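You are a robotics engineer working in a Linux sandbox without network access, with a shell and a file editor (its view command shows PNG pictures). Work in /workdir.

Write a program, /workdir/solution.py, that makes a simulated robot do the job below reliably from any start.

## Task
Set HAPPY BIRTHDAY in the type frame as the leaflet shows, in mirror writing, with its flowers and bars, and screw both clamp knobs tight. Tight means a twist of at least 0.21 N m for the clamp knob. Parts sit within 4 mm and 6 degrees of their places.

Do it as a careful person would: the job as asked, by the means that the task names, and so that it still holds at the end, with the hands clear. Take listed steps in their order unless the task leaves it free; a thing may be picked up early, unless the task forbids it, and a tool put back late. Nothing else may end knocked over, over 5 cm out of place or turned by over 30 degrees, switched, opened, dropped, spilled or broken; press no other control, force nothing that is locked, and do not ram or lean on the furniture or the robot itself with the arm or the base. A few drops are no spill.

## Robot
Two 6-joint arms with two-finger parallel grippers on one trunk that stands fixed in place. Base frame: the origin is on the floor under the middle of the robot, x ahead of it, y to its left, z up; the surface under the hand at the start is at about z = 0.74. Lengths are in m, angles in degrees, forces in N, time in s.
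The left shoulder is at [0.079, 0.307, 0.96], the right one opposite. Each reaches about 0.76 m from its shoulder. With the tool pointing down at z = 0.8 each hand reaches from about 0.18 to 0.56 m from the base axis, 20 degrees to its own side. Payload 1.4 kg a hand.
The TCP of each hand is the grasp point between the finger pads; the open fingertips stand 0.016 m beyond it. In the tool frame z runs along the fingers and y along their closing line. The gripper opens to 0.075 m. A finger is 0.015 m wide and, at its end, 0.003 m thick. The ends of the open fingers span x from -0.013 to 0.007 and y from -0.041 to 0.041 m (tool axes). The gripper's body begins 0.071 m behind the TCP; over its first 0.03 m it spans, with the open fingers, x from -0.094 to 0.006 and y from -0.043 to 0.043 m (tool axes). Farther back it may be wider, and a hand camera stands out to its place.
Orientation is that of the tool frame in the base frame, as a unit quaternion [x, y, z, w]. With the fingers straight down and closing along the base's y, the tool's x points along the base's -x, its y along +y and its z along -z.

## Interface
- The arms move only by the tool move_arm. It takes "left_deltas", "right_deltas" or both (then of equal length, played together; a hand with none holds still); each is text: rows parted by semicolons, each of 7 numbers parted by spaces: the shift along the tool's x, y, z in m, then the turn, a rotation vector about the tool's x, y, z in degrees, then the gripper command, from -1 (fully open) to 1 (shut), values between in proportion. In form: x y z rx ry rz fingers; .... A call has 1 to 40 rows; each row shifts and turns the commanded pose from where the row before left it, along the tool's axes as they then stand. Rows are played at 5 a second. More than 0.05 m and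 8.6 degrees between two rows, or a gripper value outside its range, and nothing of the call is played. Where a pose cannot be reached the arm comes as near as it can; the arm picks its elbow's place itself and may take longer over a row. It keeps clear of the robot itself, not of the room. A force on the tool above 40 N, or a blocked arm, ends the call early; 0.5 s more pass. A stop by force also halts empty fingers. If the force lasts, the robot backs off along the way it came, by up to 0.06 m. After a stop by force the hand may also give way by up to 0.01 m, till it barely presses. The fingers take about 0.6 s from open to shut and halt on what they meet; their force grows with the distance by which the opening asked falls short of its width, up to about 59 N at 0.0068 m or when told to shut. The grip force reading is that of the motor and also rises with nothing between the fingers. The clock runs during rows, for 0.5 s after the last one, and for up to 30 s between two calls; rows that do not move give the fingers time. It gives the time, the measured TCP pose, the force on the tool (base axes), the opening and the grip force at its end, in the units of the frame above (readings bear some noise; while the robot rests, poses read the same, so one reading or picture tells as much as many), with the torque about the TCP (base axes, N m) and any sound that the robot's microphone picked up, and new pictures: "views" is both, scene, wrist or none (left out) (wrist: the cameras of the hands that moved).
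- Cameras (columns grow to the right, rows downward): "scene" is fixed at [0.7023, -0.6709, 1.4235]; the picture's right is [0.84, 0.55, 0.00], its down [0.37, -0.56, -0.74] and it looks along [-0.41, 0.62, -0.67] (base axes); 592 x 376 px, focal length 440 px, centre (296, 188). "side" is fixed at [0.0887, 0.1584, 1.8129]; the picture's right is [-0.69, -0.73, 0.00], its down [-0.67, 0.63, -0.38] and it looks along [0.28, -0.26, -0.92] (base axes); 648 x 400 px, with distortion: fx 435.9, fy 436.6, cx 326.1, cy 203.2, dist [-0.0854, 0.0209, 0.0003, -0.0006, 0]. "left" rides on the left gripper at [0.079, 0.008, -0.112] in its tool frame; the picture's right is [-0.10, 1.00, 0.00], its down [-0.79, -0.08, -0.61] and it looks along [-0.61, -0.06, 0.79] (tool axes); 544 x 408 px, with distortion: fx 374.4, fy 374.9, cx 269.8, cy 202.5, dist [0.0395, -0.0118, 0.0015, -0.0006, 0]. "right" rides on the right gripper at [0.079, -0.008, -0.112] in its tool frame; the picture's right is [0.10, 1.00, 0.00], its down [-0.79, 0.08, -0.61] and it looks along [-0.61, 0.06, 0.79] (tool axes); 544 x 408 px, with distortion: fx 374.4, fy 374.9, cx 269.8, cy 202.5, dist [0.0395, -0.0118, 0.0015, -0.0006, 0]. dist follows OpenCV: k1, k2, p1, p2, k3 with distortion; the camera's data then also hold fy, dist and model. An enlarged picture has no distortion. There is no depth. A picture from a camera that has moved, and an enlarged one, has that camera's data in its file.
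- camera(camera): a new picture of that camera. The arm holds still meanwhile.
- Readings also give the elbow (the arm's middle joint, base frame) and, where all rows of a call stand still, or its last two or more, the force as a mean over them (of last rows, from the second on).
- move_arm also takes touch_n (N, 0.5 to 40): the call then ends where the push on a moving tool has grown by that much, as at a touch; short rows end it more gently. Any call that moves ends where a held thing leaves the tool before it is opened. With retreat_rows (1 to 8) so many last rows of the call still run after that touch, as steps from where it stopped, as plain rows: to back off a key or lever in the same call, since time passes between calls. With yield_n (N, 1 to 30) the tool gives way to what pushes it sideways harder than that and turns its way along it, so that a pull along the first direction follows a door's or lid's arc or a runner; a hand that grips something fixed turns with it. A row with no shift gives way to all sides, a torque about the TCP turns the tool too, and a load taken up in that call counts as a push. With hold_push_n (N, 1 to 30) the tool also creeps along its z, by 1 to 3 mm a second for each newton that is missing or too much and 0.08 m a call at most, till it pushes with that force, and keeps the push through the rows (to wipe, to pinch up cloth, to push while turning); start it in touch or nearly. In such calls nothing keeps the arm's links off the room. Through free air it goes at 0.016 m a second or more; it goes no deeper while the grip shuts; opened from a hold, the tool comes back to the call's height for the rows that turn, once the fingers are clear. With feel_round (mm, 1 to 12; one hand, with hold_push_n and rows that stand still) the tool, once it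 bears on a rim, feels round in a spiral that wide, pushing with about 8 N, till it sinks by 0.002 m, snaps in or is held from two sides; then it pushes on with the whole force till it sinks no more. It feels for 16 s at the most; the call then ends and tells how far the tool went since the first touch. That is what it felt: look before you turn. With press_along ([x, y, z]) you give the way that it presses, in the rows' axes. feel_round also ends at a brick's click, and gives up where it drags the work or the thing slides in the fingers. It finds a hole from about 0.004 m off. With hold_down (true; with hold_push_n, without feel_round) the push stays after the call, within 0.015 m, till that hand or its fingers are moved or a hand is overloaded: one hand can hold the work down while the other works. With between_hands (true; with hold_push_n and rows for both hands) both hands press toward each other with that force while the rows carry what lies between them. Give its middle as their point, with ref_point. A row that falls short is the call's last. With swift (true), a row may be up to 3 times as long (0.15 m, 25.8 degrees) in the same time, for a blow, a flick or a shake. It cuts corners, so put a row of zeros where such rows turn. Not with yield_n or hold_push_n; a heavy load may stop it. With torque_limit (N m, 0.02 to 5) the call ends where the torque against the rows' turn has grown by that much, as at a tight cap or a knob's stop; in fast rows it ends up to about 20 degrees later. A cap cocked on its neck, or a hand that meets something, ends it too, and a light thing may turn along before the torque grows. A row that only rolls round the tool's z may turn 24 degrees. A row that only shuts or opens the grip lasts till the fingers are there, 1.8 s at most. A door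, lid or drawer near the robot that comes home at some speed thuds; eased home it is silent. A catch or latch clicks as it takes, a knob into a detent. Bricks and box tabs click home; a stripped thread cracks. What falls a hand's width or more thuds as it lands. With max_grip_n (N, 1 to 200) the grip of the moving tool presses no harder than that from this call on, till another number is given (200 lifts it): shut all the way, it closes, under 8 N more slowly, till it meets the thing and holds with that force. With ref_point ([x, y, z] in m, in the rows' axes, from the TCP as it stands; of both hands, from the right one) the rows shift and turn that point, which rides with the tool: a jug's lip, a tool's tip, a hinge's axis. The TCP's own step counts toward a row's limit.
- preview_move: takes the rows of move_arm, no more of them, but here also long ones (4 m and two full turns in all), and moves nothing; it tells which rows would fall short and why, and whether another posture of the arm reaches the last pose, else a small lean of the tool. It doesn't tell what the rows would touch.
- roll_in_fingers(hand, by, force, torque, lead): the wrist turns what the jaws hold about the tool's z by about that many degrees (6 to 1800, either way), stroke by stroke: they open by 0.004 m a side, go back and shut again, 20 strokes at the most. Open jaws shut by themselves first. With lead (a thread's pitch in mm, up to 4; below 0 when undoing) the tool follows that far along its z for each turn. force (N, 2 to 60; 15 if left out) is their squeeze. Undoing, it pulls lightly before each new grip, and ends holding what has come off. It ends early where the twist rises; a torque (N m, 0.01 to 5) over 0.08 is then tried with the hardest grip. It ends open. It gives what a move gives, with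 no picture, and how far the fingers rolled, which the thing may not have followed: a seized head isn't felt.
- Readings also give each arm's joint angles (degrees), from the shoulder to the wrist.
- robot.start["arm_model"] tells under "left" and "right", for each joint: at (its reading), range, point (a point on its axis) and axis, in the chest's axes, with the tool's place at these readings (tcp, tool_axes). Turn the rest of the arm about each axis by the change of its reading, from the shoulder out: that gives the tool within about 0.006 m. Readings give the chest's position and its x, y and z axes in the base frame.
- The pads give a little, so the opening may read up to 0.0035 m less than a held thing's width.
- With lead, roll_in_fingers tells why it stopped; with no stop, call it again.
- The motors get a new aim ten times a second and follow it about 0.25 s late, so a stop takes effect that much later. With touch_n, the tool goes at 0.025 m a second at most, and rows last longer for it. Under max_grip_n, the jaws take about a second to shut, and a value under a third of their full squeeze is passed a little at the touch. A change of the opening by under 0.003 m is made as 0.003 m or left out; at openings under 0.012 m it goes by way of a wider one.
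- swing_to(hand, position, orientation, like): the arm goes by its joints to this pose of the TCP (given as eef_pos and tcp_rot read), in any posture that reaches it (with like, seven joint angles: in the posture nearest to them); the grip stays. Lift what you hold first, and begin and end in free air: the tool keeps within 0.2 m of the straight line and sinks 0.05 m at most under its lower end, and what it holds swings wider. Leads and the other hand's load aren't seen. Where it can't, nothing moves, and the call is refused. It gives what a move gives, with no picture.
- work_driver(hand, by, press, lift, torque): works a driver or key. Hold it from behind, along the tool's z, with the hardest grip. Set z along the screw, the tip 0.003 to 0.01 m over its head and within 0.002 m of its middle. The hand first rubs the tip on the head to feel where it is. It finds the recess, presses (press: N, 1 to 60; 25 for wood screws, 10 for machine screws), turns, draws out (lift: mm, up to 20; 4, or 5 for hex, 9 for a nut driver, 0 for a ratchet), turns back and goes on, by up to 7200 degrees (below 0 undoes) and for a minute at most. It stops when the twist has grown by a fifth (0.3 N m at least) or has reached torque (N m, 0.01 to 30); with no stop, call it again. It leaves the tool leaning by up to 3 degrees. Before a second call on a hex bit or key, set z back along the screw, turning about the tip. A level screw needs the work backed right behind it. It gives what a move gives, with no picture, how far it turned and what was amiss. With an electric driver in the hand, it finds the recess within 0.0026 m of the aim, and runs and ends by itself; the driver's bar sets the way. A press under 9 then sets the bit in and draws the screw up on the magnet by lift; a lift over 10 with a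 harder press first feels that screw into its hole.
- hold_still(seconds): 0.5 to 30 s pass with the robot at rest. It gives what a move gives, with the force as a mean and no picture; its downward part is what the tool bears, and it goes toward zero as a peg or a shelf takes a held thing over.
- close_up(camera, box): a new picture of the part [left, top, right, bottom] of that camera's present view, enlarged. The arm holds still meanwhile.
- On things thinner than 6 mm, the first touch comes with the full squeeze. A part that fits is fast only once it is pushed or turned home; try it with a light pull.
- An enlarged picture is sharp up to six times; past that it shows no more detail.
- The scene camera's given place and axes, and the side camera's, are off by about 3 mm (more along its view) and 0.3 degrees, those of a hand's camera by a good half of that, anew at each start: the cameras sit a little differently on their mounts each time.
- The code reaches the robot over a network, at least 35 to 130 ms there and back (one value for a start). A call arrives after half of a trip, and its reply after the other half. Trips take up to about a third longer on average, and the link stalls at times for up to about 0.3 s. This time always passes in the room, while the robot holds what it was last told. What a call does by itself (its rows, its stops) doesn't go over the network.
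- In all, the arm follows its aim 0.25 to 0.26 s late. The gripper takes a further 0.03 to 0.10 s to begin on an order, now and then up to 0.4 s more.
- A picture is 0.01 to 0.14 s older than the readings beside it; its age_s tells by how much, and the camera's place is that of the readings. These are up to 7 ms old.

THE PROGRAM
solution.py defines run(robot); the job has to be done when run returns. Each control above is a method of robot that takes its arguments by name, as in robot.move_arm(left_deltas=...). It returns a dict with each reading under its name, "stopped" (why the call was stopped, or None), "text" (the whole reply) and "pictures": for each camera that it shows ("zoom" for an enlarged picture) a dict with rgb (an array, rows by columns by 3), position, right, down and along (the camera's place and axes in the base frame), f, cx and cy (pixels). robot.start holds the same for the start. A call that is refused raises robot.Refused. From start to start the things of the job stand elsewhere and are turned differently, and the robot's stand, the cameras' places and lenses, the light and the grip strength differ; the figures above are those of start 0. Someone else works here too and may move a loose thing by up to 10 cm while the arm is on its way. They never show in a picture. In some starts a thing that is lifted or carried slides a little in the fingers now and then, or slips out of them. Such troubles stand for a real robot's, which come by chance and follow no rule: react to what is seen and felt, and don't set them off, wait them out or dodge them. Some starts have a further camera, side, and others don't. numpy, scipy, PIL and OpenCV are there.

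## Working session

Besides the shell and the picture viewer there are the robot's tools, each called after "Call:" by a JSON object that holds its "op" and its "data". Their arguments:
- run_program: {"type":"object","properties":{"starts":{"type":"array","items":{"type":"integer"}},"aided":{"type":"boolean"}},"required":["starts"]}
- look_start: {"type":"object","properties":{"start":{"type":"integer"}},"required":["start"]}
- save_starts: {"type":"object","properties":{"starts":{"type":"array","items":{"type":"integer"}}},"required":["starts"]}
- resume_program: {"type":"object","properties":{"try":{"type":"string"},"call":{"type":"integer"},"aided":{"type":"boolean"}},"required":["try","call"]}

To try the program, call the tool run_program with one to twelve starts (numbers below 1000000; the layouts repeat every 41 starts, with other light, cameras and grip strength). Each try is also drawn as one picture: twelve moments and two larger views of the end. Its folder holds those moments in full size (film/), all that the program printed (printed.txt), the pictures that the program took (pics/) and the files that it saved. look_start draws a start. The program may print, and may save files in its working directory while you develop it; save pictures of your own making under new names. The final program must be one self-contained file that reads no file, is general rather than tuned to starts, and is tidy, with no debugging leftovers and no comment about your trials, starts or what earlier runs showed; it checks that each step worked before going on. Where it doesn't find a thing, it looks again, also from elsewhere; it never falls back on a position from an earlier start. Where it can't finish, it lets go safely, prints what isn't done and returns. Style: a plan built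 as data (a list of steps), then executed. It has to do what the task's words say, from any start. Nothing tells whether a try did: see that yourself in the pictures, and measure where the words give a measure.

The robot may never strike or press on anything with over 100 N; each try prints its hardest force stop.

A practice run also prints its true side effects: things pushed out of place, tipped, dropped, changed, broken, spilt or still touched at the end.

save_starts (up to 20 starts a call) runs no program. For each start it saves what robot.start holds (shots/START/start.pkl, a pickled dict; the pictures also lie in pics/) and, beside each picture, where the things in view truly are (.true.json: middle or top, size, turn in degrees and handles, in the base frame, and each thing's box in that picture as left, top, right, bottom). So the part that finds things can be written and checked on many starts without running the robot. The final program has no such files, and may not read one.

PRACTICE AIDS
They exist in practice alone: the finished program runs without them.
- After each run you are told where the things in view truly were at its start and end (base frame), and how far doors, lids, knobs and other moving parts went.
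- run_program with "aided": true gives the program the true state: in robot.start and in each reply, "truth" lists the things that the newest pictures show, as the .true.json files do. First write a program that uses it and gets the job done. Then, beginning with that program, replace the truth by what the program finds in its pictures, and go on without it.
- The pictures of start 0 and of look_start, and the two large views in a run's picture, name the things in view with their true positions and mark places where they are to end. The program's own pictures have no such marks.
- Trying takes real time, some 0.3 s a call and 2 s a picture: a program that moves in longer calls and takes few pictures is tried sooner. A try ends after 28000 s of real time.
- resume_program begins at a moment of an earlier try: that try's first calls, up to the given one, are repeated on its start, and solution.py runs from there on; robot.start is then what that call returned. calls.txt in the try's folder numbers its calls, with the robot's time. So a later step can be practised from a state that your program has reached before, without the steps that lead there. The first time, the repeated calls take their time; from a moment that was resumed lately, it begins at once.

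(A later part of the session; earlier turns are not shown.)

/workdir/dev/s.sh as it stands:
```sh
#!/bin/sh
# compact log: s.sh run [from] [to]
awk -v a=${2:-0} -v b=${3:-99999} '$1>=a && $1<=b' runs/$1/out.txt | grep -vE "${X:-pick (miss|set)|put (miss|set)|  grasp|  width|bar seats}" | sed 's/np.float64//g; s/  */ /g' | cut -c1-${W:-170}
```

```bash
cd /workdir; sed -n 1,330p src/g_job.py
```

```text
# ---------------------------------------------------------------- the job

PITCH, KNOB_SEATED = 1.0 * MM, 21 * MM
HARD_MOVE = 10
# Readings of the twist (N m) hold up to 0.1 of the joints' friction, and tight is 0.21.
RUNNING_TWIST, TIGHT_TWIST, FULL_TWIST = 0.15, 0.32, 0.4


class Typesetter:
    def __init__(self, robot):
        self.robot, self.world = robot, World()
        self.arms = {hand: Arm(robot, self.world, hand) for hand in SIDE}
        self.planner, self.dice = Planner(self.world), np.random.default_rng(0)
        self.busy, self.parts, self.lost_at, self.fallen = 'left', {}, {}, []

    def take_turn(self, hand):
        """The arm of this hand, with the other one out of its way."""
        for other in self.arms.values():
            if other.hand != hand:
                other.park()
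        self.busy = hand
        return self.arms[hand]

    # Looking.

    def look(self, arm):
        """Take a picture with the arm's camera and learn from it; return the things that it showed."""
        view = arm.view = View(self.robot.camera(camera=arm.hand)['pictures'][arm.hand], arm.hand)
        self.world.aim(view)
        tool = arm.tool
        margin = grid([-.0015, .0015], [-.0015, .002], [-.0015, .0015])
        view.cover(apply(tool, prism(rectangle(0.096, 0.14, (-0.042, 0)), -0.09, -0.056)))
        for s in (-1, 1):
            view.cover(apply(tool, ((FINGER[:, None] + margin).reshape(-1, 3) + Y * arm.width / 2) * [1, s, 1]))
        if arm.held:
            view.balance(self.world.grey[arm.hand])
            self.check_grasp(arm, view)
            for hull in arm.held.shape.hulls:
                view.cover(apply(tool @ arm.grasp, (hull[:, None] + margin).reshape(-1, 3)))
        self.world.prepare(view)
        view.things = self.world.observe(view)
        return view.things

    def check_grasp(self, arm, view):
        """See how the held thing lies between the fingers, and whether it has slid."""
        tool, thing = arm.tool, arm.held
        T = tool @ arm.first_grasp
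        axes = carry(T[:3, 3] - apply(tool, TIP)) @ np.kron(np.eye(2), tool[:3, :3])
        pivot = 0.2 if thing.kind == 'knob' else 1
        stayed, slid = [fit_edges(view, thing.shape, T, axes @ np.diag((np.array(doubt) * spread(1, 1)) ** 2) @ axes.T, play, Solids([]))
                        for doubt, play in (([0.8, 0.8, 0.6, 0.4, pivot, 0.4], 2 * MM), ([4, 1.2, 4, 0.8, 7 * pivot, 0.8], 9 * MM))]
        shares = [fit.share if fit is not None and fit.count >= 15 else 0 for fit in (stayed, slid)]
        self.log('  grasp', [fit and ((offset(arm.first_grasp, inv(tool) @ fit.T) / spread(1, 1)).round(1), round(float(fit.share), 2)) for fit in (stayed, slid)])
        if shares[1] > max(0.55, shares[0] + 0.12):
            arm.grasp = arm.first_grasp = inv(tool) @ slid.T
            arm.grasp_share = shares[1]
        elif shares[0] > max(0.5, arm.grasp_share - 0.05):
            arm.grasp, arm.grasp_share = inv(tool) @ stayed.T, max(shares[0], arm.grasp_share)

    def scan(self, points, weights, heights, earlier=()):
        """Look from wherever shows the most weight of these points, from another side than the earlier views; return the view."""
        world, best, centre = self.world, (0, None, None), weights @ points / weights.sum()
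        for hand, arm in self.arms.items():
            n = 1500
            targets = points[self.dice.choice(len(points), n, p=weights / weights.sum())]
            yaws, leans, tilts = self.dice.uniform([-180, -25, -25], [180, 45, 25], (n, 3)).T * DEG
            poses = np.array([downward(np.zeros(3), yaw, lean) @ turn(tilt * X) for yaw, lean, tilt in zip(yaws, leans, tilts)])
            sight = poses[:, :3, :3] @ [-0.45, 0, 0.893]
            eyes = targets + sight * (self.dice.uniform(*heights, n) / sight[:, 2])[:, None]
            poses[:, :3, 3] = eyes - poses[:, :3, :3] @ HAND_CAMERA[hand][:3, 3]
            costs = world.strain(hand, poses) + abs(world.angles_for(hand, poses) - world.angles(hand)).max(1) + 3 * (hand != self.busy)
            bulk, blind = arm.bulk()[::3], arm.blind_view()
            for k in np.flatnonzero(np.isfinite(costs))[:150]:
                body = apply(poses[k], bulk)
                if body[:, 2].min() > world.cruise + 0.005 and world.easel.gap(body).min() > 0.035 and (body[:, 1] * SIDE[hand]).min() > -0.25:
                    blind.T = poses[k] @ HAND_CAMERA[hand]
                    gain = weights @ (self.shown(blind, points) * np.minimum(blind.detail(points), 1 / heights[0] / 3)) / (1 + costs[k] / 12)
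                    gain *= min([1] + [np.linalg.norm(unit(blind.eye - centre) - unit(view.eye - centre)) for view in earlier])
                    best = max(best, (gain, hand, poses[k]), key=lambda option: option[0])
        if not best[0]:
            raise Trouble('there is no place left to look from')
        arm = self.take_turn(best[1])
        arm.rise()
        arm.opening = 0.0
        arm.travel(best[2])
        self.look(arm)
        return arm.view

    def shown(self, view, points):
        corners = points[:, None] + grid([-0.018, 0.018], [-0.018, 0.018], [0])
        return view.shows(corners).all(1) & (view.detail(points) > 0.7) & ~self.world.easel.hide(points, view.eye, 0.01)

    def search(self, found, near=None, most=30):
        """Scan the table, beginning round the point near, till found() holds; return whether it does."""
        world = self.world
        points = grid(world.frame.T[0, 3] + np.arange(-0.21, 0.26, 0.025), np.arange(-0.52, 0.6, 0.025), [TABLE + 0.015])
        points = points[world.easel.gap(points) > 0.01]
        weights = np.exp(-((points[:, 1] - world.frame.T[1, 3]) / 0.5) ** 4)
        if near is not None:
            weights = 0.02 * weights + np.exp(-((points - near)[:, :2] ** 2).sum(1) / 0.09 ** 2)
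        interest = np.full(len(points), 3.0)
        for k in range(most):
            if found():
                break
            for thing in world.things:
                if not thing.sure and world.lacking()[thing.kind]:
                    weights[np.linalg.norm(points - thing.middle, axis=1) < 0.03] += 2 * weights.mean()
            view = self.scan(points, weights, (0.24, 0.34) if k < 15 and near is None else (0.2, 0.3))
            weights[self.shown(view, points)] *= 0.15
            apart = np.linalg.norm(points[:, None] - world.strays(view), axis=2).min(1, initial=1)
            hinted = apart < (0.07 if world.lacking()['bar'] else 0.035)
            weights[hinted] += interest[hinted]
            interest[hinted] *= 0.4
            self.log('scan', dict(world.lacking()), (apart < 0.02).sum())
        return found()

    def inspect(self, things):
        """Look at these things from close above; return the pose of each as it would be if it need not lie flat."""
        poses = dict.fromkeys(things)
        for _ in range(3):
            left = [thing for thing in things if poses[thing] is None]
            if left:
                points = np.vstack([apply(t.T, np.linspace(t.shape.corners.min(0), t.shape.corners.max(0), 5)[::4 if t.shape.radius < 0.05 else 1])
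                                    for t in left])
                view = self.scan(points, np.ones(len(points)), (0.17, 0.27))
                poses.update({thing: self.world.fit_freely(view, thing) for thing in left})
        return poses

    def locate(self, kind):
        """Find a thing that may lie anyhow by its colours, and view it from all sides; return its pose and whether it lies flat."""
        world, known, witnesses = self.world, list(self.world.things), []
        near = self.lost_at.get(kind, world.frame.T[:3, 3])
        points = grid(*[np.arange(a, b, 0.006) for a, b in WORK_AREA.T], TABLE + np.arange(9, 45, 7) * MM)
        points = points[world.easel.gap(points) > 0.01]
        signs, spots = np.zeros((0, len(points))), grid(*[np.arange(a + 0.04, b - 0.08, 0.025) for a, b in WORK_AREA.T], [TABLE + 0.015])
        weights, centre = np.exp(-np.linalg.norm((spots - near)[:, :2], axis=1) / 0.05), None
        for _ in range(24):
            if centre is None:
                view = self.scan(spots, weights, (0.2, 0.3))
                weights[self.shown(view, spots)] *= 0.1
            else:
                view = self.scan(centre + grid([-0.02, 0.02], [-0.02, 0.02], [0]) * (2 if kind in ('bar', 'clamp') else 0.5), np.ones(4),
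                                 (0.15, 0.25), [w.view for w in sharp])
            for thing in [t for t in world.things if t.kind == kind and t not in known]:
                world.remove(thing)
            witnesses.append(Witness(view, [t for t in world.things if t.sure], world.easel))
            signs = np.vstack([signs, witnesses[-1].signs(kind, points)])
            support = np.exp(np.nansum(np.log(signs + 0.03), 0) / (np.isfinite(signs).sum(0) + 1e-9)) * np.isfinite(signs).any(0)
            support *= (1 - 0.3 ** np.isfinite(signs).sum(0)) * (0.7 + 0.3 * np.exp(-np.linalg.norm(points - near, axis=1) / 0.15))
            k = next(k for k in np.argsort(-support) if witnesses[-1].room.gap(points[k:k + 1]) > 0)
            centre = points[k] if support[k] > 0.17 else None
            sharp = [w for w, sign in zip(witnesses, signs[:, k]) if sign > 0.1 and w.view.detail(points[k]) > 0.8]
            self.log('  locate', kind, points[k], round(support[k], 2), signs[:, k].round(2))
            if centre is not None and len(sharp) >= 4:
                self.lost_at[kind] = centre
                return find_pose(sharp, kind, centre, world.floor(centre))
        raise Trouble(f'no {kind} was found')

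    # Handling.

    def pick(self, arm, thing, grip, opening):
        """Close in on the thing, grip it and lift it."""
        self.lost_at[thing.kind] = thing.middle
        arm.rise()
        arm.opening = opening
        arm.travel(arm.above(thing.T @ grip.T))
        first_try, thing.failures = not thing.failures, (*thing.failures, (thing.T @ grip.T)[:3, :3])
        if thing not in self.look(arm) and (first_try or not thing.sure) and not grip.rough:
            thing.missed = 1
            raise Trouble(f'the {thing.kind} is not where it was')
        if not np.isfinite(self.planner.taking(thing.T, grip, thing)[0]):
            raise Trouble(f'something is in the way of the {thing.kind}')
        arm.glide(thing.T @ grip.T)
        seen = self.look(arm)
        self.log('  pick miss', thing in seen, (offset(thing.T @ grip.T, arm.tool) / spread(1, 1)).round(1))
        if arm.settle(thing.T @ grip.T, np.array([1.5, 1.5, 1.2, 2, 2, 2]) * spread(1, 1), TIP) > 4.5:
            raise Trouble(f'the hand does not get to the {thing.kind}')
        self.log('  pick set ', (offset(thing.T @ grip.T, arm.tool) / spread(1, 1)).round(1))
        grasp = inv(arm.tool) @ thing.T
        arm.fingers(0, max_grip_n=200)
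        self.log('  width', arm.width, grip.width, arm.reply[arm.hand + '_grip_force'])
        if not (6 * MM if grip.rough else grip.width - 2.8 * MM) < arm.width < grip.width + 2 * MM:
            arm.fingers(opening)
            thing.missed = 1
            raise Trouble(f'the fingers did not close on the {thing.kind}')
        self.world.remove(thing)
        thing.failures = ()
        grasp = shift(apply(grasp, grip.T[:3, 3]) * [1, 0, 1]) @ inv(grip.T)
        arm.take(thing, squared(grasp, thing.kind, arm.width) if grip.rough else grasp)
        arm.rise()
        self.look(arm)

    def lower(self, arm, seat, tolerance=np.array([1, 1.5, 1.5, 1, 2, 1.5])):
        """Bring the held thing into its seat."""
        world = self.world

        def tool_at(T):
            return world.frame.T @ T @ inv(arm.grasp)

        arm.travel(arm.above(tool_at(seat.clear[0])))
        self.look(arm)
        for T in seat.clear:
            if abs(offset(arm.tool, tool_at(T))[:3]).max() > 2 * MM:
                arm.glide(tool_at(T), pace=6 * MM)
                self.look(arm)
            self.log('  put miss', (offset(world.frame.T @ T, arm.tool @ arm.grasp) / spread(1, 1)).round(1))
            miss = arm.settle(tool_at(T), tolerance * spread(1, 1) * (1 if T is seat.clear[-1] else 1.6), arm.grasp[:3, 3])
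            self.log('  put set ', (offset(world.frame.T @ T, arm.tool @ arm.grasp) / spread(1, 1)).round(1))
            if miss > 3.5:
                raise Trouble(f'the {arm.held.kind} does not get to its place')
        arm.glide(*map(tool_at, seat.touch), pace=4 * MM, touching=True)
        self.log('  put down', (offset(world.frame.T @ seat.touch[-1], arm.tool @ arm.grasp) / spread(1, 1)).round(1))

    def put(self, arm, seat, rough=False):
        """Bring the held thing into its seat and let go; return whether it is seen to lie there."""
        world, thing = self.world, arm.held
        self.lower(arm, seat)
        if thing.placed and apply(world.in_frame(arm.tool @ arm.grasp), thing.shape.corners)[:, 2].min() > BED + 6.5 * MM:
            raise Trouble(f'the {thing.kind} does not go down into the frame')
        arm.fingers(arm.width + 2 * MM + 2 * seat.release)
        thing.T, thing.merit = world.frame.T @ seat.home, 1.0
        self.lost_at[thing.kind] = thing.middle
        world.add(thing, np.r_[2.5 * MM, 2.5 * MM, LYING_FLAT[2:5], (4 if rough else 1) * min(5 * DEG, 2 * MM / thing.shape.radius)])
        if seat.shove:
            arm.glide(shift(seat.shove * world.frame.T[:3, 0] + 1.5 * MM * (Y + Z)) @ arm.tool, pace=5 * MM, touching=True, rest=1)
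            arm.glide(shift(-4 * MM * world.frame.T[:3, 0]) @ arm.tool, rest=0, touching=True)
        if rough:
            arm.glide(arm.tool @ shift(-15 * MM * Z), rest=0, touching=True)
        arm.rise()
        seen = thing in self.look(arm)
        self.log('  lies', seen, (offset(world.frame.T @ seat.home, thing.T) / spread(1, 1)).round(1))
        return seen

    def lay_down(self, arm):
        """Lay the held thing on a free part of the table, as upright as the grasp allows; return whether it is seen to stand there."""
        planner, thing, grip = self.planner, arm.held, Grip(inv(arm.grasp), arm.width, 0)
        thing.placed = False
        seats = sorted(planner.set_downs(thing, arm.hand, grip, planner.free_spots(thing), arm.tool[:3, 3]), key=lambda s: s[0])
        if not seats:
            raise Trouble(f'there is no place to lay the {thing.kind} down')
        _, seat = min(seats[:25], key=lambda s: s[0] + planner.putting(s[1], grip, thing) + 3 * self.dice.random())
        self.log('lay down', thing.kind, round(_, 1), (self.world.frame.T @ seat.home)[:2, 3], seat.home[2, :3].round(2), seat.clear[0][2, :3].round(2))
        return self.put(arm, seat, True) and seat.home[2, 2] > 0.9

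    def stroke(self, stroke, moved, degrees):
        """Make a stroke that moves these things by their ways and may turn them so far; return the things seen afterwards."""
        arm, start = self.take_turn(stroke.hand), shift(stroke.start) @ stroke.T
        arm.rise()
        arm.opening = 0.0
        arm.travel(arm.above(start))
        self.look(arm)
        arm.glide(start)
        if arm.settle(start, spread(1.5, 3), TIP) > 4:
            raise Trouble('the fingers do not get to the start of their stroke')
        self.log('  stroke from', (offset(start, arm.tool) / spread(1, 1)).round(1))
        arm.glide(shift(stroke.end) @ stroke.T, pace=5 * MM, touching=True)
        self.log('  stroked', (offset(shift(stroke.end) @ stroke.T, arm.tool) / spread(1, 1)).round(1))
        arm.glide(shift(4 * MM * unit(stroke.start - stroke.end)) @ arm.tool, touching=True, rest=0)
        for thing, way in moved.items():
            thing.T = shift(way) @ thing.T
            self.world.loosen(thing, 2 + np.linalg.norm(way) / MM / 10, min(degrees, 3 * MM / thing.shape.radius / DEG))
        arm.rise()
        return self.look(arm)

    def push(self, start, end, moved):
        """Push with shut fingertips from one point of the frame to another."""
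        stroke = self.planner.pushing(*apply(self.world.frame.T, np.array([start, end])))
        self.log('push', stroke.cost, stroke.hand)
        if stroke.hand is None:
            raise Trouble('there is no room to push')
        self.stroke(stroke, moved, 4)

    def bring_in(self, thing, move):
        """Make this move with a thing that lies badly for the hands, or sweep it nearer if there is none or it is too hard."""
        stroke = self.planner.sweeping(thing) if move is None or move.cost > HARD_MOVE else Stroke(np.inf)
        self.log('bring in', thing.kind, thing.T[:2, 3], move and (round(move.cost, 1), move.hand, (move.T @ move.grip.T)[:3, 2], round(move.grip.cost, 1)),
                 stroke.hand and (round(stroke.cost, 1), stroke.hand, stroke.start, stroke.way, stroke.T[:3, 2], stroke.T[:3, 0]))
        if stroke.hand and (move is None or stroke.cost < move.cost - HARD_MOVE + 5):
            self.lost_at[thing.kind] = thing.middle + stroke.way
            thing.missed = thing not in self.stroke(stroke, {thing: stroke.way}, 15)
        elif move:
            self.make(move, True)
        else:
            raise Trouble(f'the {thing.kind} is out of reach')

    def take_for(self, kind, seat):
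        """Get a thing of this kind into a hand that can bring it into the seat; return that arm."""
        world = self.world
        for _ in range(10):
            if not self.search(lambda: world.loose(kind), self.lost_at.get(kind), 16):
                self.rescue(kind)
                continue
            move = self.planner.plan(world.loose(kind), seat, self.busy)
            if move is None or move.seat is None:
                thing = move.thing if move else world.loose(kind)[0]
                self.bring_in(thing, self.planner.cheapest(self.planner.rough_moves(thing), None))
                continue
            self.log('move', kind, move.hand, 'cost %.1f' % move.cost, 'direct' if move.seat is seat else 'relay', move.T[:2, 3], move.grip.T[:3, 3] / MM, move.grip.T[:3, 2], move.opening)
            arm = self.make(move, move.seat is not seat)
            if arm.held:
                return arm
        raise Trouble(f'the {kind} could not be taken')

    def make(self, move, relay):
        arm, move.thing.T = self.take_turn(move.hand), move.T
        self.pick(arm, move.thing, move.grip, move.opening)
        if relay:
            move.thing.missed = not (self.lay_down(arm) if move.grip.rough else self.put(arm, move.seat))
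        return arm

    def rescue(self, kind):
        """Find a fallen thing and turn it over, grip by grip, till it stands upright on the table."""
        world, failures = self.world, (np.eye(3),)
        for _ in range(8):
            T, lies_flat = self.locate(kind)
            self.log('located', kind, lies_flat, apply(T, SHAPES[kind].middle), T[2, :3].round(2), round(heading(T) / DEG), find_pose.note)
            if lies_flat and world.floor(T[:3, 3]) == TABLE and (abs(T[2, 2]) if kind == 'bar' else T[2, 2]) > 0.9:
                return
            doubt = spread(1.5, 2 * MM / SHAPES[kind].radius / DEG) * ([1, 1, 0.3, 0.3, 0.3, 1] if lies_flat else 1)
            thing = world.add(Thing(kind, T, 1.0, failures=failures), doubt)
            try:
                move = self.planner.righting(thing)
                self.log('righting', move and (round(move.cost, 1), move.hand, move.grip.cost, (T @ move.grip.T)[:3, 2].round(2), move.seat.home[2, :3].round(2), move.seat.clear[0][2, :3].round(2)))
                self.make(move, True) if move else self.bring_in(thing, None)
            finally:
                world.remove(thing)
        raise Trouble(f'the {kind} does not come upright')

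    def let_go(self):
        """After trouble: lift the hands clear, and lay down on the table whatever they still hold."""
```

```bash
cd /workdir; sed -n 331,620p src/g_job.py
```

```text
        self.arms[self.busy].command_known = False
        for arm in self.arms.values():
            if arm.dropped:
                self.lost_at[arm.dropped] = arm.tool[:3, 3]
                self.fallen, arm.dropped = self.fallen + [arm.dropped] * (arm.dropped not in self.fallen), None
            if arm.held:
                arm.fingers(0)
            elif arm.width > 6 * MM and not arm.opening:
                arm.fingers(arm.width + 10 * MM)
            arm.rise()
            thing = arm.held
            if thing and (not self.lay_down(arm) or thing.kind in self.fallen):
                self.world.remove(thing)
                self.fallen += [thing.kind] * (thing.kind not in self.fallen)

    def recover(self):
        self.let_go()
        while self.fallen:
            self.rescue(self.fallen[0])
            self.fallen.pop(0)

    # The steps.

    def find_frame(self):
        """Find the frame and the leaflet behind it, from well above the table."""
        for arm in self.arms.values():
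            arm.swing(ik(arm.hand, arm.home()))
        for x, y, yaw, hand in itertools.product((0.38, 0.3), (0.17, 0.06), (60, 30), SIDE):
            arm = self.take_turn(hand)
            arm.opening = 0.0
            arm.travel(downward([x, y * SIDE[hand], 0.93], -yaw * DEG * SIDE[hand], -5 * DEG))
            self.look(arm)
            if self.world.frame_guess is not None:
                break
        else:
            raise Trouble('the type frame was not found')
        frame, found = self.world.frame_guess, []
        for hand, lean in ((arm.hand, 35), *itertools.product(SIDE, (45, 25))):
            arm = self.take_turn(hand)
            arm.travel(downward([frame[0, 3] - 0.06, frame[1, 3] + 0.06 * SIDE[hand], 0.98], -15 * DEG * SIDE[hand], lean * DEG))
            self.look(arm)
            found.append(find_leaflet(arm.view, frame))
            if found[-1][0] > 0.55:
                break
        self.world.easel = EASEL.at(max(found, key=lambda entry: entry[0])[1])
        for _ in range(8):
            if self.world.frame is None:
                points = apply(self.world.frame_guess, grid([-0.08, 0, 0.08], [-0.1, 0, 0.1], [BED]))
                self.scan(points, self.dice.uniform(0.5, 1, len(points)), (0.27, 0.38))
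        if self.world.frame is None:
            raise Trouble('the type frame was not seen clearly')
        self.log('frame', self.world.frame.T[:3, 3], 'easel', [(m, T[:2, 3], heading(T)) for m, T in found])

    def find_parts(self):
        self.search(lambda: not self.world.lacking(), most=20)
        self.world.found_at = [thing.T[:2, 3] for thing in self.world.things]

    def fetch_far_parts(self):
        """While the frame is empty the hand can reach low over it: bring in the parts that lie behind it."""
        world, planner = self.world, self.planner
        for _ in range(24):
            far = [thing for kind in STOCK for thing in world.loose(kind) if world.in_frame(thing.T)[0, 3] > 0 and planner.takeable(thing) > 6]
            if not far:
                break
            thing = far[0]
            self.bring_in(thing, planner.cheapest(planner.rough_moves(thing), None))
            self.search(lambda: thing.sure or not world.lacking()[thing.kind], self.lost_at[thing.kind], 4)

    def set_part(self, name, kind, seat, place):
        """Bring a part into its seat in the frame and make sure that it lies flat there."""
        arm = self.take_for(kind, seat)
        thing, thing.placed, thing.place = arm.held, True, place
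        if not self.put(arm, seat) or thing.shape.radius > 0.05:
            T = self.inspect([thing])[thing]
            lift = None if T is None else apply(self.world.in_frame(T), thing.shape.corners[thing.shape.corners[:, 2] == 0])[:, 2].max() - BED
            self.log('  inspected', lift, (offset(self.world.frame.T @ seat.home, thing.T) / spread(1, 1)).round(1))
            if T is None or lift > 4.5 * MM:
                self.world.remove(thing)
                self.fallen.append(kind)
                raise Trouble(f'the {kind} does not lie flat in the frame')
        self.parts[name] = thing

    def outline(self, name):
        """A part's corners, in the frame's axes."""
        thing = self.parts[name]
        return apply(self.world.in_frame(thing.T), thing.shape.corners)

    def lay_bar(self, row, x):
        """Lay a spacing bar at x, or as far short of it as the arms need."""
        if row:
            face = min(self.outline(name)[:, 0].min() for name in self.parts) - BAR[1] / 2
            seats = [bar_seat(face, gap * MM, 0) for gap in (5, 8, 11, 14, 17, 20) if face - gap * MM > -0.035 or gap == 5]
        else:
            seats = [bar_seat(x, 4.5 * MM, 13.5 * MM)] + [bar_seat(x, gap * MM, 0) for gap in (12, 20, 28)]
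        costs = [self.planner.seat_cost('bar', seat) + (3 if row else 4) * k for k, seat in enumerate(seats)]
        self.log('bar seats', costs)
        self.set_part(('bar', row), 'bar', seats[np.argmin(costs)], flat(x, 0, np.pi / 2, BED))

    def set_block(self, row, k, x, y):
        kind, bar = ROWS[row][k], self.world.in_frame(self.parts['bar', row].T)
        face = bar[0, 3] + (y - bar[1, 3]) * bar[0, 0] / bar[1, 0] - BAR[1] / 2
        backed = face > x + DEPTH / 2 - 4 * MM
        gap = max(0, self.outline((row, k - 1))[:, 1].max() - (y - WIDTH[kind] / 2)) if k else 0
        height = 13 if k == len(ROWS[row]) - 1 else 6 if k else 4
        seat = block_seat(face - DEPTH / 2, y, gap + 4 * MM, height * MM, (16 if backed else 13) * MM)
        self.set_part((row, k), kind, seat, flat(x, y, -np.pi / 2, BED))

    def shortfall(self, name):
        """How far a part lies short of its place toward the far rail, at its worst corner."""
        thing = self.parts[name]
        return apply(thing.place, thing.shape.corners)[:, 0].min() - self.outline(name)[:, 0].min()

    def push_up(self, names, allowed):
        """Push those of these parts that lie short toward the far rail, with all that is before them."""
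        for _ in range(2 * len(names) + 3):
            name = max(names, key=self.shortfall)
            thing, corners = self.parts[name], self.outline(name)
            self.log('short', [round(self.shortfall(n) / MM, 1) for n in names])
            if self.shortfall(name) < allowed:
                return
            y = corners[:, 1].mean()
            if thing.kind == 'bar':
                y += np.clip(8 * (corners[corners[:, 1] < y, 0].min() - corners[corners[:, 1] > y, 0].min()), -0.04, 0.04)
            home = apply(thing.place, thing.shape.corners)[:, 0].min()
            moved = {t: (self.world.frame.T @ t.place - t.T)[:3, 3] * X for t in self.parts.values() if t is thing or t.place[0, 3] > home + 0.02}
            self.push([corners[:, 0].min() - 11 * MM, y, BED + 7 * MM], [home + 4 * MM, y, BED + 7 * MM], moved)
            self.inspect([thing])
        raise Trouble('the type does not close up')

    def lay_clamp(self, x):
        self.set_part('clamp', 'clamp', clamp_seat(x), flat(x, 0, np.pi / 2, BED))

    def roll(self, arm, stud, tool, yaws, heights, **options):
        """Turn the hand about a stud, from the first of these headings and heights of the knob to the second."""
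        n = int(abs(yaws[1] - yaws[0]) / (7.5 * DEG)) + 3
        arm.follow([self.world.angles_for(arm.hand, self.world.frame.T @ flat(*stud, np.interp(s, (0, 1), yaws), np.interp(s, (0, 1), heights)) @ tool)
                    for s in eased(n)], **options)

    def start_knob(self, k):
        """Press a knob onto its stud and turn it till a light pull shows that the thread has caught."""
        world, stud = self.world, STUDS[k]
        arm = self.take_for('knob', knob_seat(stud))
        for aside in grid([0, -1, 1], [0, -1, 1])[[0, 0, 1, 2, 3, 6, 0]] * 1.2 * MM:
            yaws = self.planner.swivel(arm.hand, stud, inv(arm.grasp))
            seat = knob_seat(stud + aside, yaws[0])
            self.lower(arm, seat, np.array([0.6, 0.6, 1.5, 1, 1, 4]))
            self.log('knob pressed', np.array(yaws) / DEG, world.in_frame(arm.tool @ arm.grasp)[:3, 3] / MM)
            self.roll(arm, stud, inv(arm.grasp), yaws, [seat.touch[0][2, 3]] * 2, touching=True)
            low = arm.tool
            arm.glide(shift(7 * MM * Z) @ low, pace=3 * MM, touching=True)
            self.log('knob pulled', world.in_frame(low @ arm.grasp)[:3, 3] / MM, (arm.tool - low)[:3, 3] / MM, arm.reply[arm.hand + '_contact_force'])
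            if (arm.tool - low)[2, 3] < 3 * MM and world.in_frame(low @ arm.grasp)[2, 3] < STUD_TOP - MM:
                thing, thing.placed, thing.T = arm.held, True, world.frame.T @ flat(*stud, 0, STUD_TOP - 5 * MM)
                arm.glide(low, pace=3 * MM, touching=True, rest=0)
                arm.fingers(2 * (KNOB_RADIUS + seat.release))
                self.parts['knob', k] = world.add(thing, np.r_[0.3 * MM, 0.3 * MM, 1.5 * MM, LYING_FLAT[3:5], DEG])
                return
        raise Trouble('the knob does not catch on its stud')

    def grip_knob(self, arm, k, tool, yaw, force, look):
        """Take hold of a knob on its stud with the hand at this heading; return the knob's height."""
        world, stud, thing = self.world, STUDS[k], self.parts['knob', k]
        height, opening = world.in_frame(thing.T)[2, 3], 2 * KNOB_RADIUS + 12 * MM
        goal = world.frame.T @ flat(*stud, yaw, height) @ tool
        now = world.in_frame(arm.tool @ inv(tool))
        if arm.opening > 2 * KNOB_RADIUS and np.linalg.norm(now[:3, 3] - [*stud, height]) < 0.01 and now[2, 2] > np.cos(4 * DEG):
            arm.opening = opening
            self.roll(arm, stud, tool, (yaw + 0.3 - (yaw + 0.3 - heading(now)) % (2 * np.pi), yaw), [height] * 2, rest=1)
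        else:
            arm.rise()
            arm.opening = opening
            arm.travel(arm.above(goal))
            self.look(arm)
            arm.glide(goal)
        if look:
            seen = thing in self.look(arm)
            height = max(POST_TOP, world.in_frame(thing.T)[2, 3])
            self.log('  knob seen', seen, (world.in_frame(thing.T)[:3, 3] / MM).round(1))
        miss = arm.settle(world.frame.T @ flat(*stud, yaw, height) @ tool, np.array([1.8, 1.8, 1.8, 2, 2, 5]) * spread(1, 1), TIP)
        arm.fingers(0, max_grip_n=force)
        self.log('  knob grip', miss, arm.width)
        if abs(arm.width - 2 * KNOB_RADIUS) > 3 * MM:
            raise Trouble('the fingers did not close on the knob')
        return height

    def tighten_knob(self, k):
        """Run a knob down stroke by stroke till it resists; then draw it up in small steps with the full grip, reading the twist."""
        world, stud, thing = self.world, STUDS[k], self.parts['knob', k]
        options = [(cost + SWITCH_COST * (hand != self.busy), hand, grip.T) for hand in SIDE
                   for cost, grip in zip(self.planner.final_grips(hand, thing, knob_seat(stud)), GRIPS['knob'])]
        _, hand, tool = min(options, key=lambda option: option[0])
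        arm, (first, last), resists = self.take_turn(hand), self.planner.swivel(hand, stud, tool), False
        for count in range(int(8 * 2 * np.pi / (first - last)) + 5):
            height = self.grip_knob(arm, k, tool, first, 200 if resists else 35, resists or count % 2 == 0)
            yaws, twists = np.arange(first, max(last, first - 70 * DEG), -4 * DEG) if resists else np.linspace(first, last, 4), [0]
            for step in zip(yaws, yaws[1:]):
                self.roll(arm, stud, tool, step, [height - 0.5 * MM] * 2, touching=True, rest=0)
                twists.append(arm.reply[hand + '_ft_torque'][2])
                if min(twists[-2:]) > FULL_TWIST if resists else twists[-1] > RUNNING_TWIST:
                    break
            self.log('stroke', resists, round(height / MM, 1), np.array([first, step[1]]) / DEG, twists[1:], arm.width)
            arm.fingers(2 * KNOB_RADIUS + 12 * MM)
            if resists and max(map(min, twists, twists[1:])) > TIGHT_TWIST and height < KNOB_SEATED + 2 * MM:
                return arm.rise()
            thing.T = shift(-min(PITCH * (first - step[1]) / (2 * np.pi), height - POST_TOP) * Z) @ thing.T
            world.cov[world.slots[thing][2], world.slots[thing][2]] += (0.4 * MM) ** 2
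            resists = max(twists) > RUNNING_TWIST
        raise Trouble('the knob does not come tight')

    def proof_read(self):
        """See that every part lies flat in its place."""
        parts = {thing for thing in self.parts.values() if thing.place is not None}
        for thing in parts:
            self.world.loosen(thing, 1, 0.7 * MM / thing.shape.radius / DEG)
        unseen, views = {thing for thing in parts if thing.kind in WIDTH}, []
        while unseen and len(views) < 4:
            points = np.array([thing.middle for thing in unseen])
            views.append(self.scan(points, np.ones(len(points)), (0.2, 0.28), views))
            unseen -= views[-1].things
        misses = {thing: offset(thing.place, self.world.in_frame(thing.T)) for thing in parts}
        self.log('proof', [(thing.kind, *(misses[thing][[0, 1, 5]] / [MM, MM, DEG]).round(1)) for thing in parts if np.linalg.norm(misses[thing][:2]) > 1.5 * MM], [t.kind for t in unseen])
        for thing, miss in misses.items():
            if thing in unseen or np.linalg.norm(miss[:3]) > 4 * MM or abs(miss[5]) > 6 * DEG:
                raise Trouble(f'the {thing.kind} is not in its place')

    def finish(self):
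        for arm in self.arms.values():
            arm.park()


def make_plan():
    """The steps, each as its description, its method and that method's arguments."""
    steps = [('find the type frame', Typesetter.find_frame, ()), ('find the parts', Typesetter.find_parts, ()),
             ('fetch the parts behind the frame', Typesetter.fetch_far_parts, ())]
    x = INSIDE[0]
    for row, text in enumerate(ROWS):
        steps.append((f'lay spacing bar {row + 1}', Typesetter.lay_bar, (row, x - BAR[1] / 2)))
        if row:
            steps.append(('close up the first row', Typesetter.push_up, ([('bar', row)], 1.5 * MM)))
        x, y = x - BAR[1] - DEPTH, -INSIDE[1]
        for k, kind in enumerate(text):
            steps.append((f'set {kind} of {text}', Typesetter.set_block, (row, k, x + DEPTH / 2, y + WIDTH[kind] / 2)))
            y += WIDTH[kind]
    steps += [('close up the second row', Typesetter.push_up, ([(1, k) for k in range(len(ROWS[1]))], 2 * MM)),
              ('lay the clamp bar', Typesetter.lay_clamp, (x - CLAMP[1] / 2,))]
    for k in range(len(STUDS)):
        steps += [(f'start knob {k + 1} on its stud', Typesetter.start_knob, (k,)), (f'screw knob {k + 1} tight', Typesetter.tighten_knob, (k,))]
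    return steps + [('check the forme', Typesetter.proof_read, ()), ('take the hands clear', Typesetter.finish, ())]


PLAN = make_plan()
ATTEMPTS = 7


def carry_out(job, step):
    """Do one step, recovering and trying again after trouble; return the last trouble if it stays undone."""
    _, method, arguments = step
    job.arms[job.busy].command_known, trouble = False, None
    for _ in range(ATTEMPTS):
        try:
            if trouble:
                job.recover()
            return method(job, *arguments)
        except (Trouble, job.robot.Refused) as error:
            job.log('TROUBLE', step[0], error)
            trouble = error
    return trouble


def run(robot):
    job = Typesetter(robot)
    for k, step in enumerate(PLAN):
        job.log('==', step[0])
        trouble = carry_out(job, step)
        if trouble:
            carry_out(job, ('let go', Typesetter.let_go, ()))
            carry_out(job, PLAN[-1])
            print(f'Stopped: {trouble}. Not done: ' + '; '.join(text for text, _, _ in PLAN[k:]) + '.')
            return
    print('The type is set and both knobs are tight.')
```

```bash
cd /workdir; ls runs | tail -12; cat dev/rec.py dev/ckpt.py dev/full.py dev/resume.py dev/drop.py; cat tmp/st.py tmp/sub.py
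```

```text
024_start1
024_start2
024_start3
025_start0
026_start0
026_start7
026_start8
026_start9
027_start10
027_start17
027_start19
027_start4

import pickle as _pickle, time as _time, traceback as _tb, os as _os
np.set_printoptions(precision=3,suppress=True,linewidth=200)
def _thin(r):
    return {**r,'pictures':{k:{**p,'rgb':None} for k,p in r.get('pictures',{}).items()}}
class _Rec:
    def __init__(s,robot):
        s._r=robot;s.start=robot.start;s.Refused=robot.Refused;s.n=0;s.clock=0
        s._f=None if type(robot).__name__=='Fake' else open('log.pkl','wb')
        if s._f: _pickle.dump(_thin(robot.start),s._f)
    def __getattr__(s,name):
        fn=getattr(s._r,name)
        def call(**kw):
            try: r=fn(**kw)
            except s.Refused as e:
                if s._f: _pickle.dump((name,kw,{'refused':str(e)}),s._f)
                s.n+=1;_log(s,'REFUSED',name,str(e)[:200]);raise
            if s._f: _pickle.dump((name,kw,_thin(r)),s._f);s._f.flush()
            s.n+=1;s.clock=r.get('clock',s.clock)
            if r.get('stopped'): _log(s,'STOPPED',name,r['stopped'])
            return r
        return call
_out=None
EASEL_CORNERS=np.array([[x, y, z] for y in (-LEAFLET[0] / 2, LEAFLET[0] / 2) for x, z in ((-0.003, 0), (0.15, 0), (0.15, 0.265))])
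_at=Solids.at
def _at2(s,T):
    if s is EASEL: World.easel_T=T
    return _at(s,T)
Solids.at=_at2
def _log(robot,*a):
    global _out
    if _out is None: _out=open('out.txt','w')
    print('%4d %5.0f'%(getattr(robot,'n',0),getattr(robot,'clock',0)),*a,file=_out,flush=True)
Typesetter.log=lambda self,*a:_log(self.robot,*a)
def _overlay(view,items,k=2):
    im=cv2.resize(view.rgb,None,fx=k,fy=k,interpolation=cv2.INTER_CUBIC)
    edge=cv2.morphologyEx(cv2.resize(view.free,None,fx=k,fy=k),cv2.MORPH_GRADIENT,np.ones((2,2)))>0
    im[edge]=(90,90,255)
    free,view.free=view.free,np.ones_like(view.free)
    for shape,T,col in items:
        e=seen_edges(view,shape,T,Solids([]))
        if len(e[0]):
            for p in view.pixels(apply(T,e[0])): cv2.circle(im,tuple(int(x) for x in ((p+.5)*k-.5)*16),16,col,-1,cv2.LINE_AA,4)
    view.free=free
    return im
_look=Typesetter.look
def _look2(self,arm,*a,**k):
    seen=_look(self,arm,*a,**k);view=arm.view
    items=[(t.shape,t.T,(0,255,0) if t in seen else (255,0,0)) for t in self.world.things if view.detail(t.middle)>.4 and abs(view.pixels(t.middle[None])[0]-view.centre).max()<(700 if t.shape.radius>.05 else 330)]
    if arm.held: items.append((arm.held.shape,arm.tool@arm.grasp,(0,255,255)))
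    im=_overlay(view,items)
    if self.world.easel.bodies and hasattr(self.world,'easel_T'):
        for p in view.pixels(apply(self.world.easel_T,outline_points(EASEL_CORNERS,.01))): cv2.circle(im,tuple(int(x) for x in np.clip(p*2,-9,9999)),2,(255,0,255),-1)
    cv2.imwrite('o%04d.jpg'%self.robot.n,im[...,::-1],[cv2.IMWRITE_JPEG_QUALITY,85])
    return seen
Typesetter.look=_look2

import pickle as _pickle, sys as _sys, types as _types
_mod=_sys.modules['solmod']=_types.ModuleType('solmod')
for _k,_v in list(globals().items()):
    if isinstance(_v,type) and _v.__module__==__name__: _v.__module__='solmod';setattr(_mod,_k,_v)
def _save(job,step,name=None):
    st=dict(step=step,n=job.robot.n,start=job.robot.start,job={k:v for k,v in job.__dict__.items() if k not in('robot','arms','planner')},
            arms={h:{k:v for k,v in a.__dict__.items() if k not in('robot','view','reply')} for h,a in job.arms.items()})
    _pickle.dump(st,open(name or 's%04d.pkl'%job.robot.n,'wb'))
def _load(robot,path):
    st=_pickle.load(open(path,'rb'));robot.start=st['start'];robot.n=st['n']
    job=Typesetter(robot);job.__dict__.update(st['job']);job.planner=Planner(job.world)
    for k,v in World().__dict__.items(): job.world.__dict__.setdefault(k,v)
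    for h,a in job.arms.items(): a.__dict__.update(st['arms'][h])
    return job,st['step']
_carry=carry_out
def carry_out(job,step):
    if step in PLAN: _save(job,PLAN.index(step))
    return _carry(job,step)

_run=run
def run(robot):
    t0=_time.time();rec=_Rec(robot)
    try: _run(rec)
    except Exception: _log(rec,_tb.format_exc());print(_tb.format_exc()[-300:])
    print('%.0f s'%(_time.time()-t0))
import builtins as _b
def print(*a,**k): _b.print(*a,**k) if k else _b.print(' '.join(map(str,a))[:330 if 'Error' in str(a) else 110])

def run(robot):
    t0=_time.time();rec=_Rec(robot)
    try:
        job,k=_load(rec,open('/workdir/tmp/resume.txt').read().split()[0])
        for a in job.arms.values(): a.__dict__.setdefault('dropped',None)
        exec(open('/workdir/tmp/hook.py').read(),globals(),{'job':job,'k':k})
    except Exception: _log(rec,_tb.format_exc());print(_tb.format_exc()[-300:])
    print('%.0f s'%(_time.time()-t0))
def steps(job,a,b):
    for step in PLAN[a:b]:
        job.log('==',step[0])
        t=carry_out(job,step)
        if t: print('stopped',t);return

def _truth(job,kind,p):
    r=job.robot.camera(camera='scene')
    key={'*':'flower','bar':'spacing','knob':'knob','clamp':'lock'}.get(kind,'letter '+kind.lower())
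    c=[t for t in r.get('truth',{}).get('things',[]) if key in t['name']] if isinstance(r.get('truth'),dict) else [t for t in r.get('truth',[]) if key in t['name']]
    job.log('   TRUTH',[(t['centre'],t['yaw'],t['tilt']) for t in c])
def drop(job,kind,where,tilt):
    """dev only: take a thing, carry it and open the fingers in the air"""
    w=job.world
    seat={'bar':bar_seat(0,0,0),'knob':knob_seat(STUDS[0]),'clamp':clamp_seat(-.0334)}.get(kind) or block_seat(0,0,0.004,0.006,0)
    arm=job.take_for(kind,seat)
    for _ in range(200):
        R=rot(job.dice.uniform(-1,1)*Z)@rot(tilt*DEG*unit(job.dice.normal(size=3)*[1,1,0]))@arm.tool[:3,:3]
        T=pose(R,[*where,.75]);T=arm.above(T)
        if w.strain(arm.hand,T)<3: break
    else: T=arm.tool
    arm.travel(T);arm.fingers(.07);arm.dropped=kind;job.log('DROPPED',kind,T[:3,3])
    for _ in range(4):
        try: job.recover();break
        except Trouble as e: job.log('TROUBLE',e)
    job.log('FOUND' if job.search(lambda:not w.lacking()[kind],job.lost_at[kind],4) else 'LOST')
import sys,os,time,pickle,shutil
sys.path.insert(0,'/workdir/tmp')
src=''.join(open(f).read() for f in sorted(__import__('glob').glob('/workdir/src/*.py'))+['/workdir/dev/rec.py','/workdir/dev/ckpt.py'])
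open('/workdir/tmp/solx.py','w').write(src)
from solx import *
import solx
class R:
    class Refused(Exception): pass
def state(p):
    job,k=solx._load(R(),p);return job
def sub(f,a,b,n=1):
    f='/workdir/src/'+f;s=open(f).read();assert s.count(a)>=1,(f,a);assert n==0 or s.count(a)==1,('many',f,a);open(f,'w').write(s.replace(a,b))
def between(f,a,b,new):
    f='/workdir/src/'+f;s=open(f).read();i=s.index(a);j=s.index(b,i) if b else len(s);open(f,'w').write(s[:i]+new+s[j:])
```

```bash
cd /workdir; W=230 sh dev/s.sh 027_start19 | head -70
```

```text
 0 0 == find the type frame
 14 32 frame [ 0.462 -0.049 0.74 ] easel [((0.7350096318734836), array([0.679, 0.039]), (-0.0545415391248228))]
 14 32 == find the parts
 18 40 scan {'*': 2, 'P': 2, 'Y': 1, 'T': 1, 'bar': 2, 'clamp': 1, 'knob': 2} 11
 20 43 scan {'*': 1, 'P': 2, 'Y': 1, 'T': 1, 'bar': 2, 'clamp': 1, 'knob': 2} 8
 22 47 scan {'*': 1, 'P': 2, 'Y': 1, 'T': 1, 'bar': 1, 'clamp': 1, 'knob': 2} 7
 24 50 scan {'*': 1, 'P': 2, 'Y': 1, 'T': 1, 'clamp': 1, 'knob': 2} 0
 27 62 scan {'*': 1, 'P': 1, 'T': 1, 'clamp': 1, 'knob': 1} 3
 29 66 scan {'*': 1, 'P': 1, 'clamp': 1} 0
 31 71 scan {'*': 1, 'P': 1, 'clamp': 1} 0
 34 84 scan {'*': 1, 'P': 1, 'clamp': 1} 0
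 36 92 scan {'*': 1, 'P': 1, 'clamp': 1} 0
 38 96 scan {'*': 1, 'P': 1, 'clamp': 1} 0
 40 100 scan {'*': 1, 'P': 1, 'clamp': 1} 0
 43 112 scan {'*': 1, 'P': 1, 'clamp': 1} 0
 45 117 scan {'*': 1, 'P': 1, 'clamp': 1} 0
 47 121 scan {'*': 1, 'P': 1, 'clamp': 1} 0
 49 126 scan {'*': 1, 'P': 1, 'clamp': 1} 0
 51 130 scan {'*': 1, 'P': 1, 'clamp': 1} 2
 53 135 scan {'*': 1, 'clamp': 1} 0
 56 143 scan {'*': 1, 'clamp': 1} 0
 58 147 scan {'*': 1, 'clamp': 1} 0
 60 151 scan {'*': 1, 'clamp': 1} 0
 60 151 == fetch the parts behind the frame
 60 151 == lay spacing bar 1
 60 151 move bar left cost 4.5 direct [0.59 0.306] [27.134 -0. 21.356] [-0.5 0. -0.866] 0.036000000000000004
 76 178 put down [-0. 1.9 0.8 0.4 0.3 -0. ]
 81 184 lies True [-0.3 0.3 0. -0. -0. -0.1]
 83 188 inspected -4.327186253511375e-05 [ 0.2 -0.5 -0.1 0. 0. -0.1]
 83 188 == set * of *HAPPY*
 83 188 move * left cost 10.6 relay [0.625 0.088] [ 0. 9.519 22.299] [-0. -0.643 -0.766] 0.045
 98 212 put down [ 1.3 -0.6 2.2 -0.1 -0.1 0. ]
 101 215 lies True [ 1.4 -1.4 0.1 -0. -0. -0.2]
 101 215 move * left cost 1.3 direct [0.576 0.199] [-9.519 0. 23.799] [ 0.643 0. -0.766] 0.0479
 120 245 put down [ 0.9 4.4 2.1 0.7 -0.1 0.3]
 125 252 lies False [-0. 0. 0. -0. 0. -0.]
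 127 256 inspected 0.001120123893420537 [-0.1 1.3 -0. -0. 0. 0.2]
 127 256 == set H of *HAPPY*
 127 256 move H left cost 0.9 direct [0.416 0.208] [-7.134 0. 25.256] [ 0.5 0. -0.866] 0.0479
 145 286 put down [2.8 5.3 1.4 0.5 0.1 0.6]
 150 293 lies True [ 0.1 -0. 0. 0. -0. 0.3]
 150 293 == set A of *HAPPY*
 150 293 move A left cost 0.9 direct [0.346 0.156] [-7.134 0. 25.256] [ 0.5 0. -0.866] 0.0479
 167 323 put down [-0.9 4.7 0.3 0.2 0.4 0.3]
 172 330 lies True [-0.1 0.8 0. -0. -0. -0.4]
 172 330 == set P of *HAPPY*
 172 330 move P right cost 8.1 relay [ 0.383 -0.35 ] [-1.794 0. 26.831] [ 0.174 0. -0.985] 0.0479
 187 357 put down [-0.2 0. 2.1 0. 0.1 -0.1]
 190 360 lies True [-0.4 -0.4 0. -0. 0. 0.1]
 190 360 move P right cost 0.0 direct [ 0.375 -0.35 ] [ 1.794 -0. 26.831] [-0.174 0. -0.985] 0.0479
 204 386 put down [-2.2 4.4 0.7 0.2 -0.1 0.4]
 209 392 lies True [-0.1 1.8 0. 0. -0. 2.2]
 209 392 == set P of *HAPPY*
 209 392 move P right cost 8.3 relay [ 0.611 -0.372] [-7.134 0. 25.256] [ 0.5 0. -0.866] 0.0479
 224 417 put down [-1.5 0. 2.1 -0.3 0.8 0.4]
 227 420 lies True [-1.8 -0.6 0. -0. -0. 0.5]
 227 420 move P right cost 0.2 direct [ 0.499 -0.35 ] [-0.206 -0. 26.831] [-0.174 0. -0.985] 0.0479
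 244 448 put down [-0.2 4.6 2.2 0.4 -0.3 0.2]
 249 455 lies True [ 0.1 2. 0. -0. -0. 0.5]
 249 455 == set Y of *HAPPY*
 249 455 move Y right cost 0.1 direct [0.334 0.071] [ 1.794 -0. 26.831] [-0.174 0. -0.985] 0.0479
 265 478 put down [-2. 5. 1.8 0.4 -0. 0.2]
 270 484 lies True [-0.2 2.2 -0. -0. -0. 2.6]
 270 484 == set * of *HAPPY*
 274 490 scan {'*': 1, 'clamp': 1} 0
 276 494 scan {'*': 1, 'clamp': 1} 0
 278 497 scan {'*': 1, 'clamp': 1} 0
 280 502 scan {'*': 1, 'clamp': 1} 0
 282 508 scan {'*': 1, 'clamp': 1} 0
 284 512 scan {'*': 1, 'clamp': 1} 0
```

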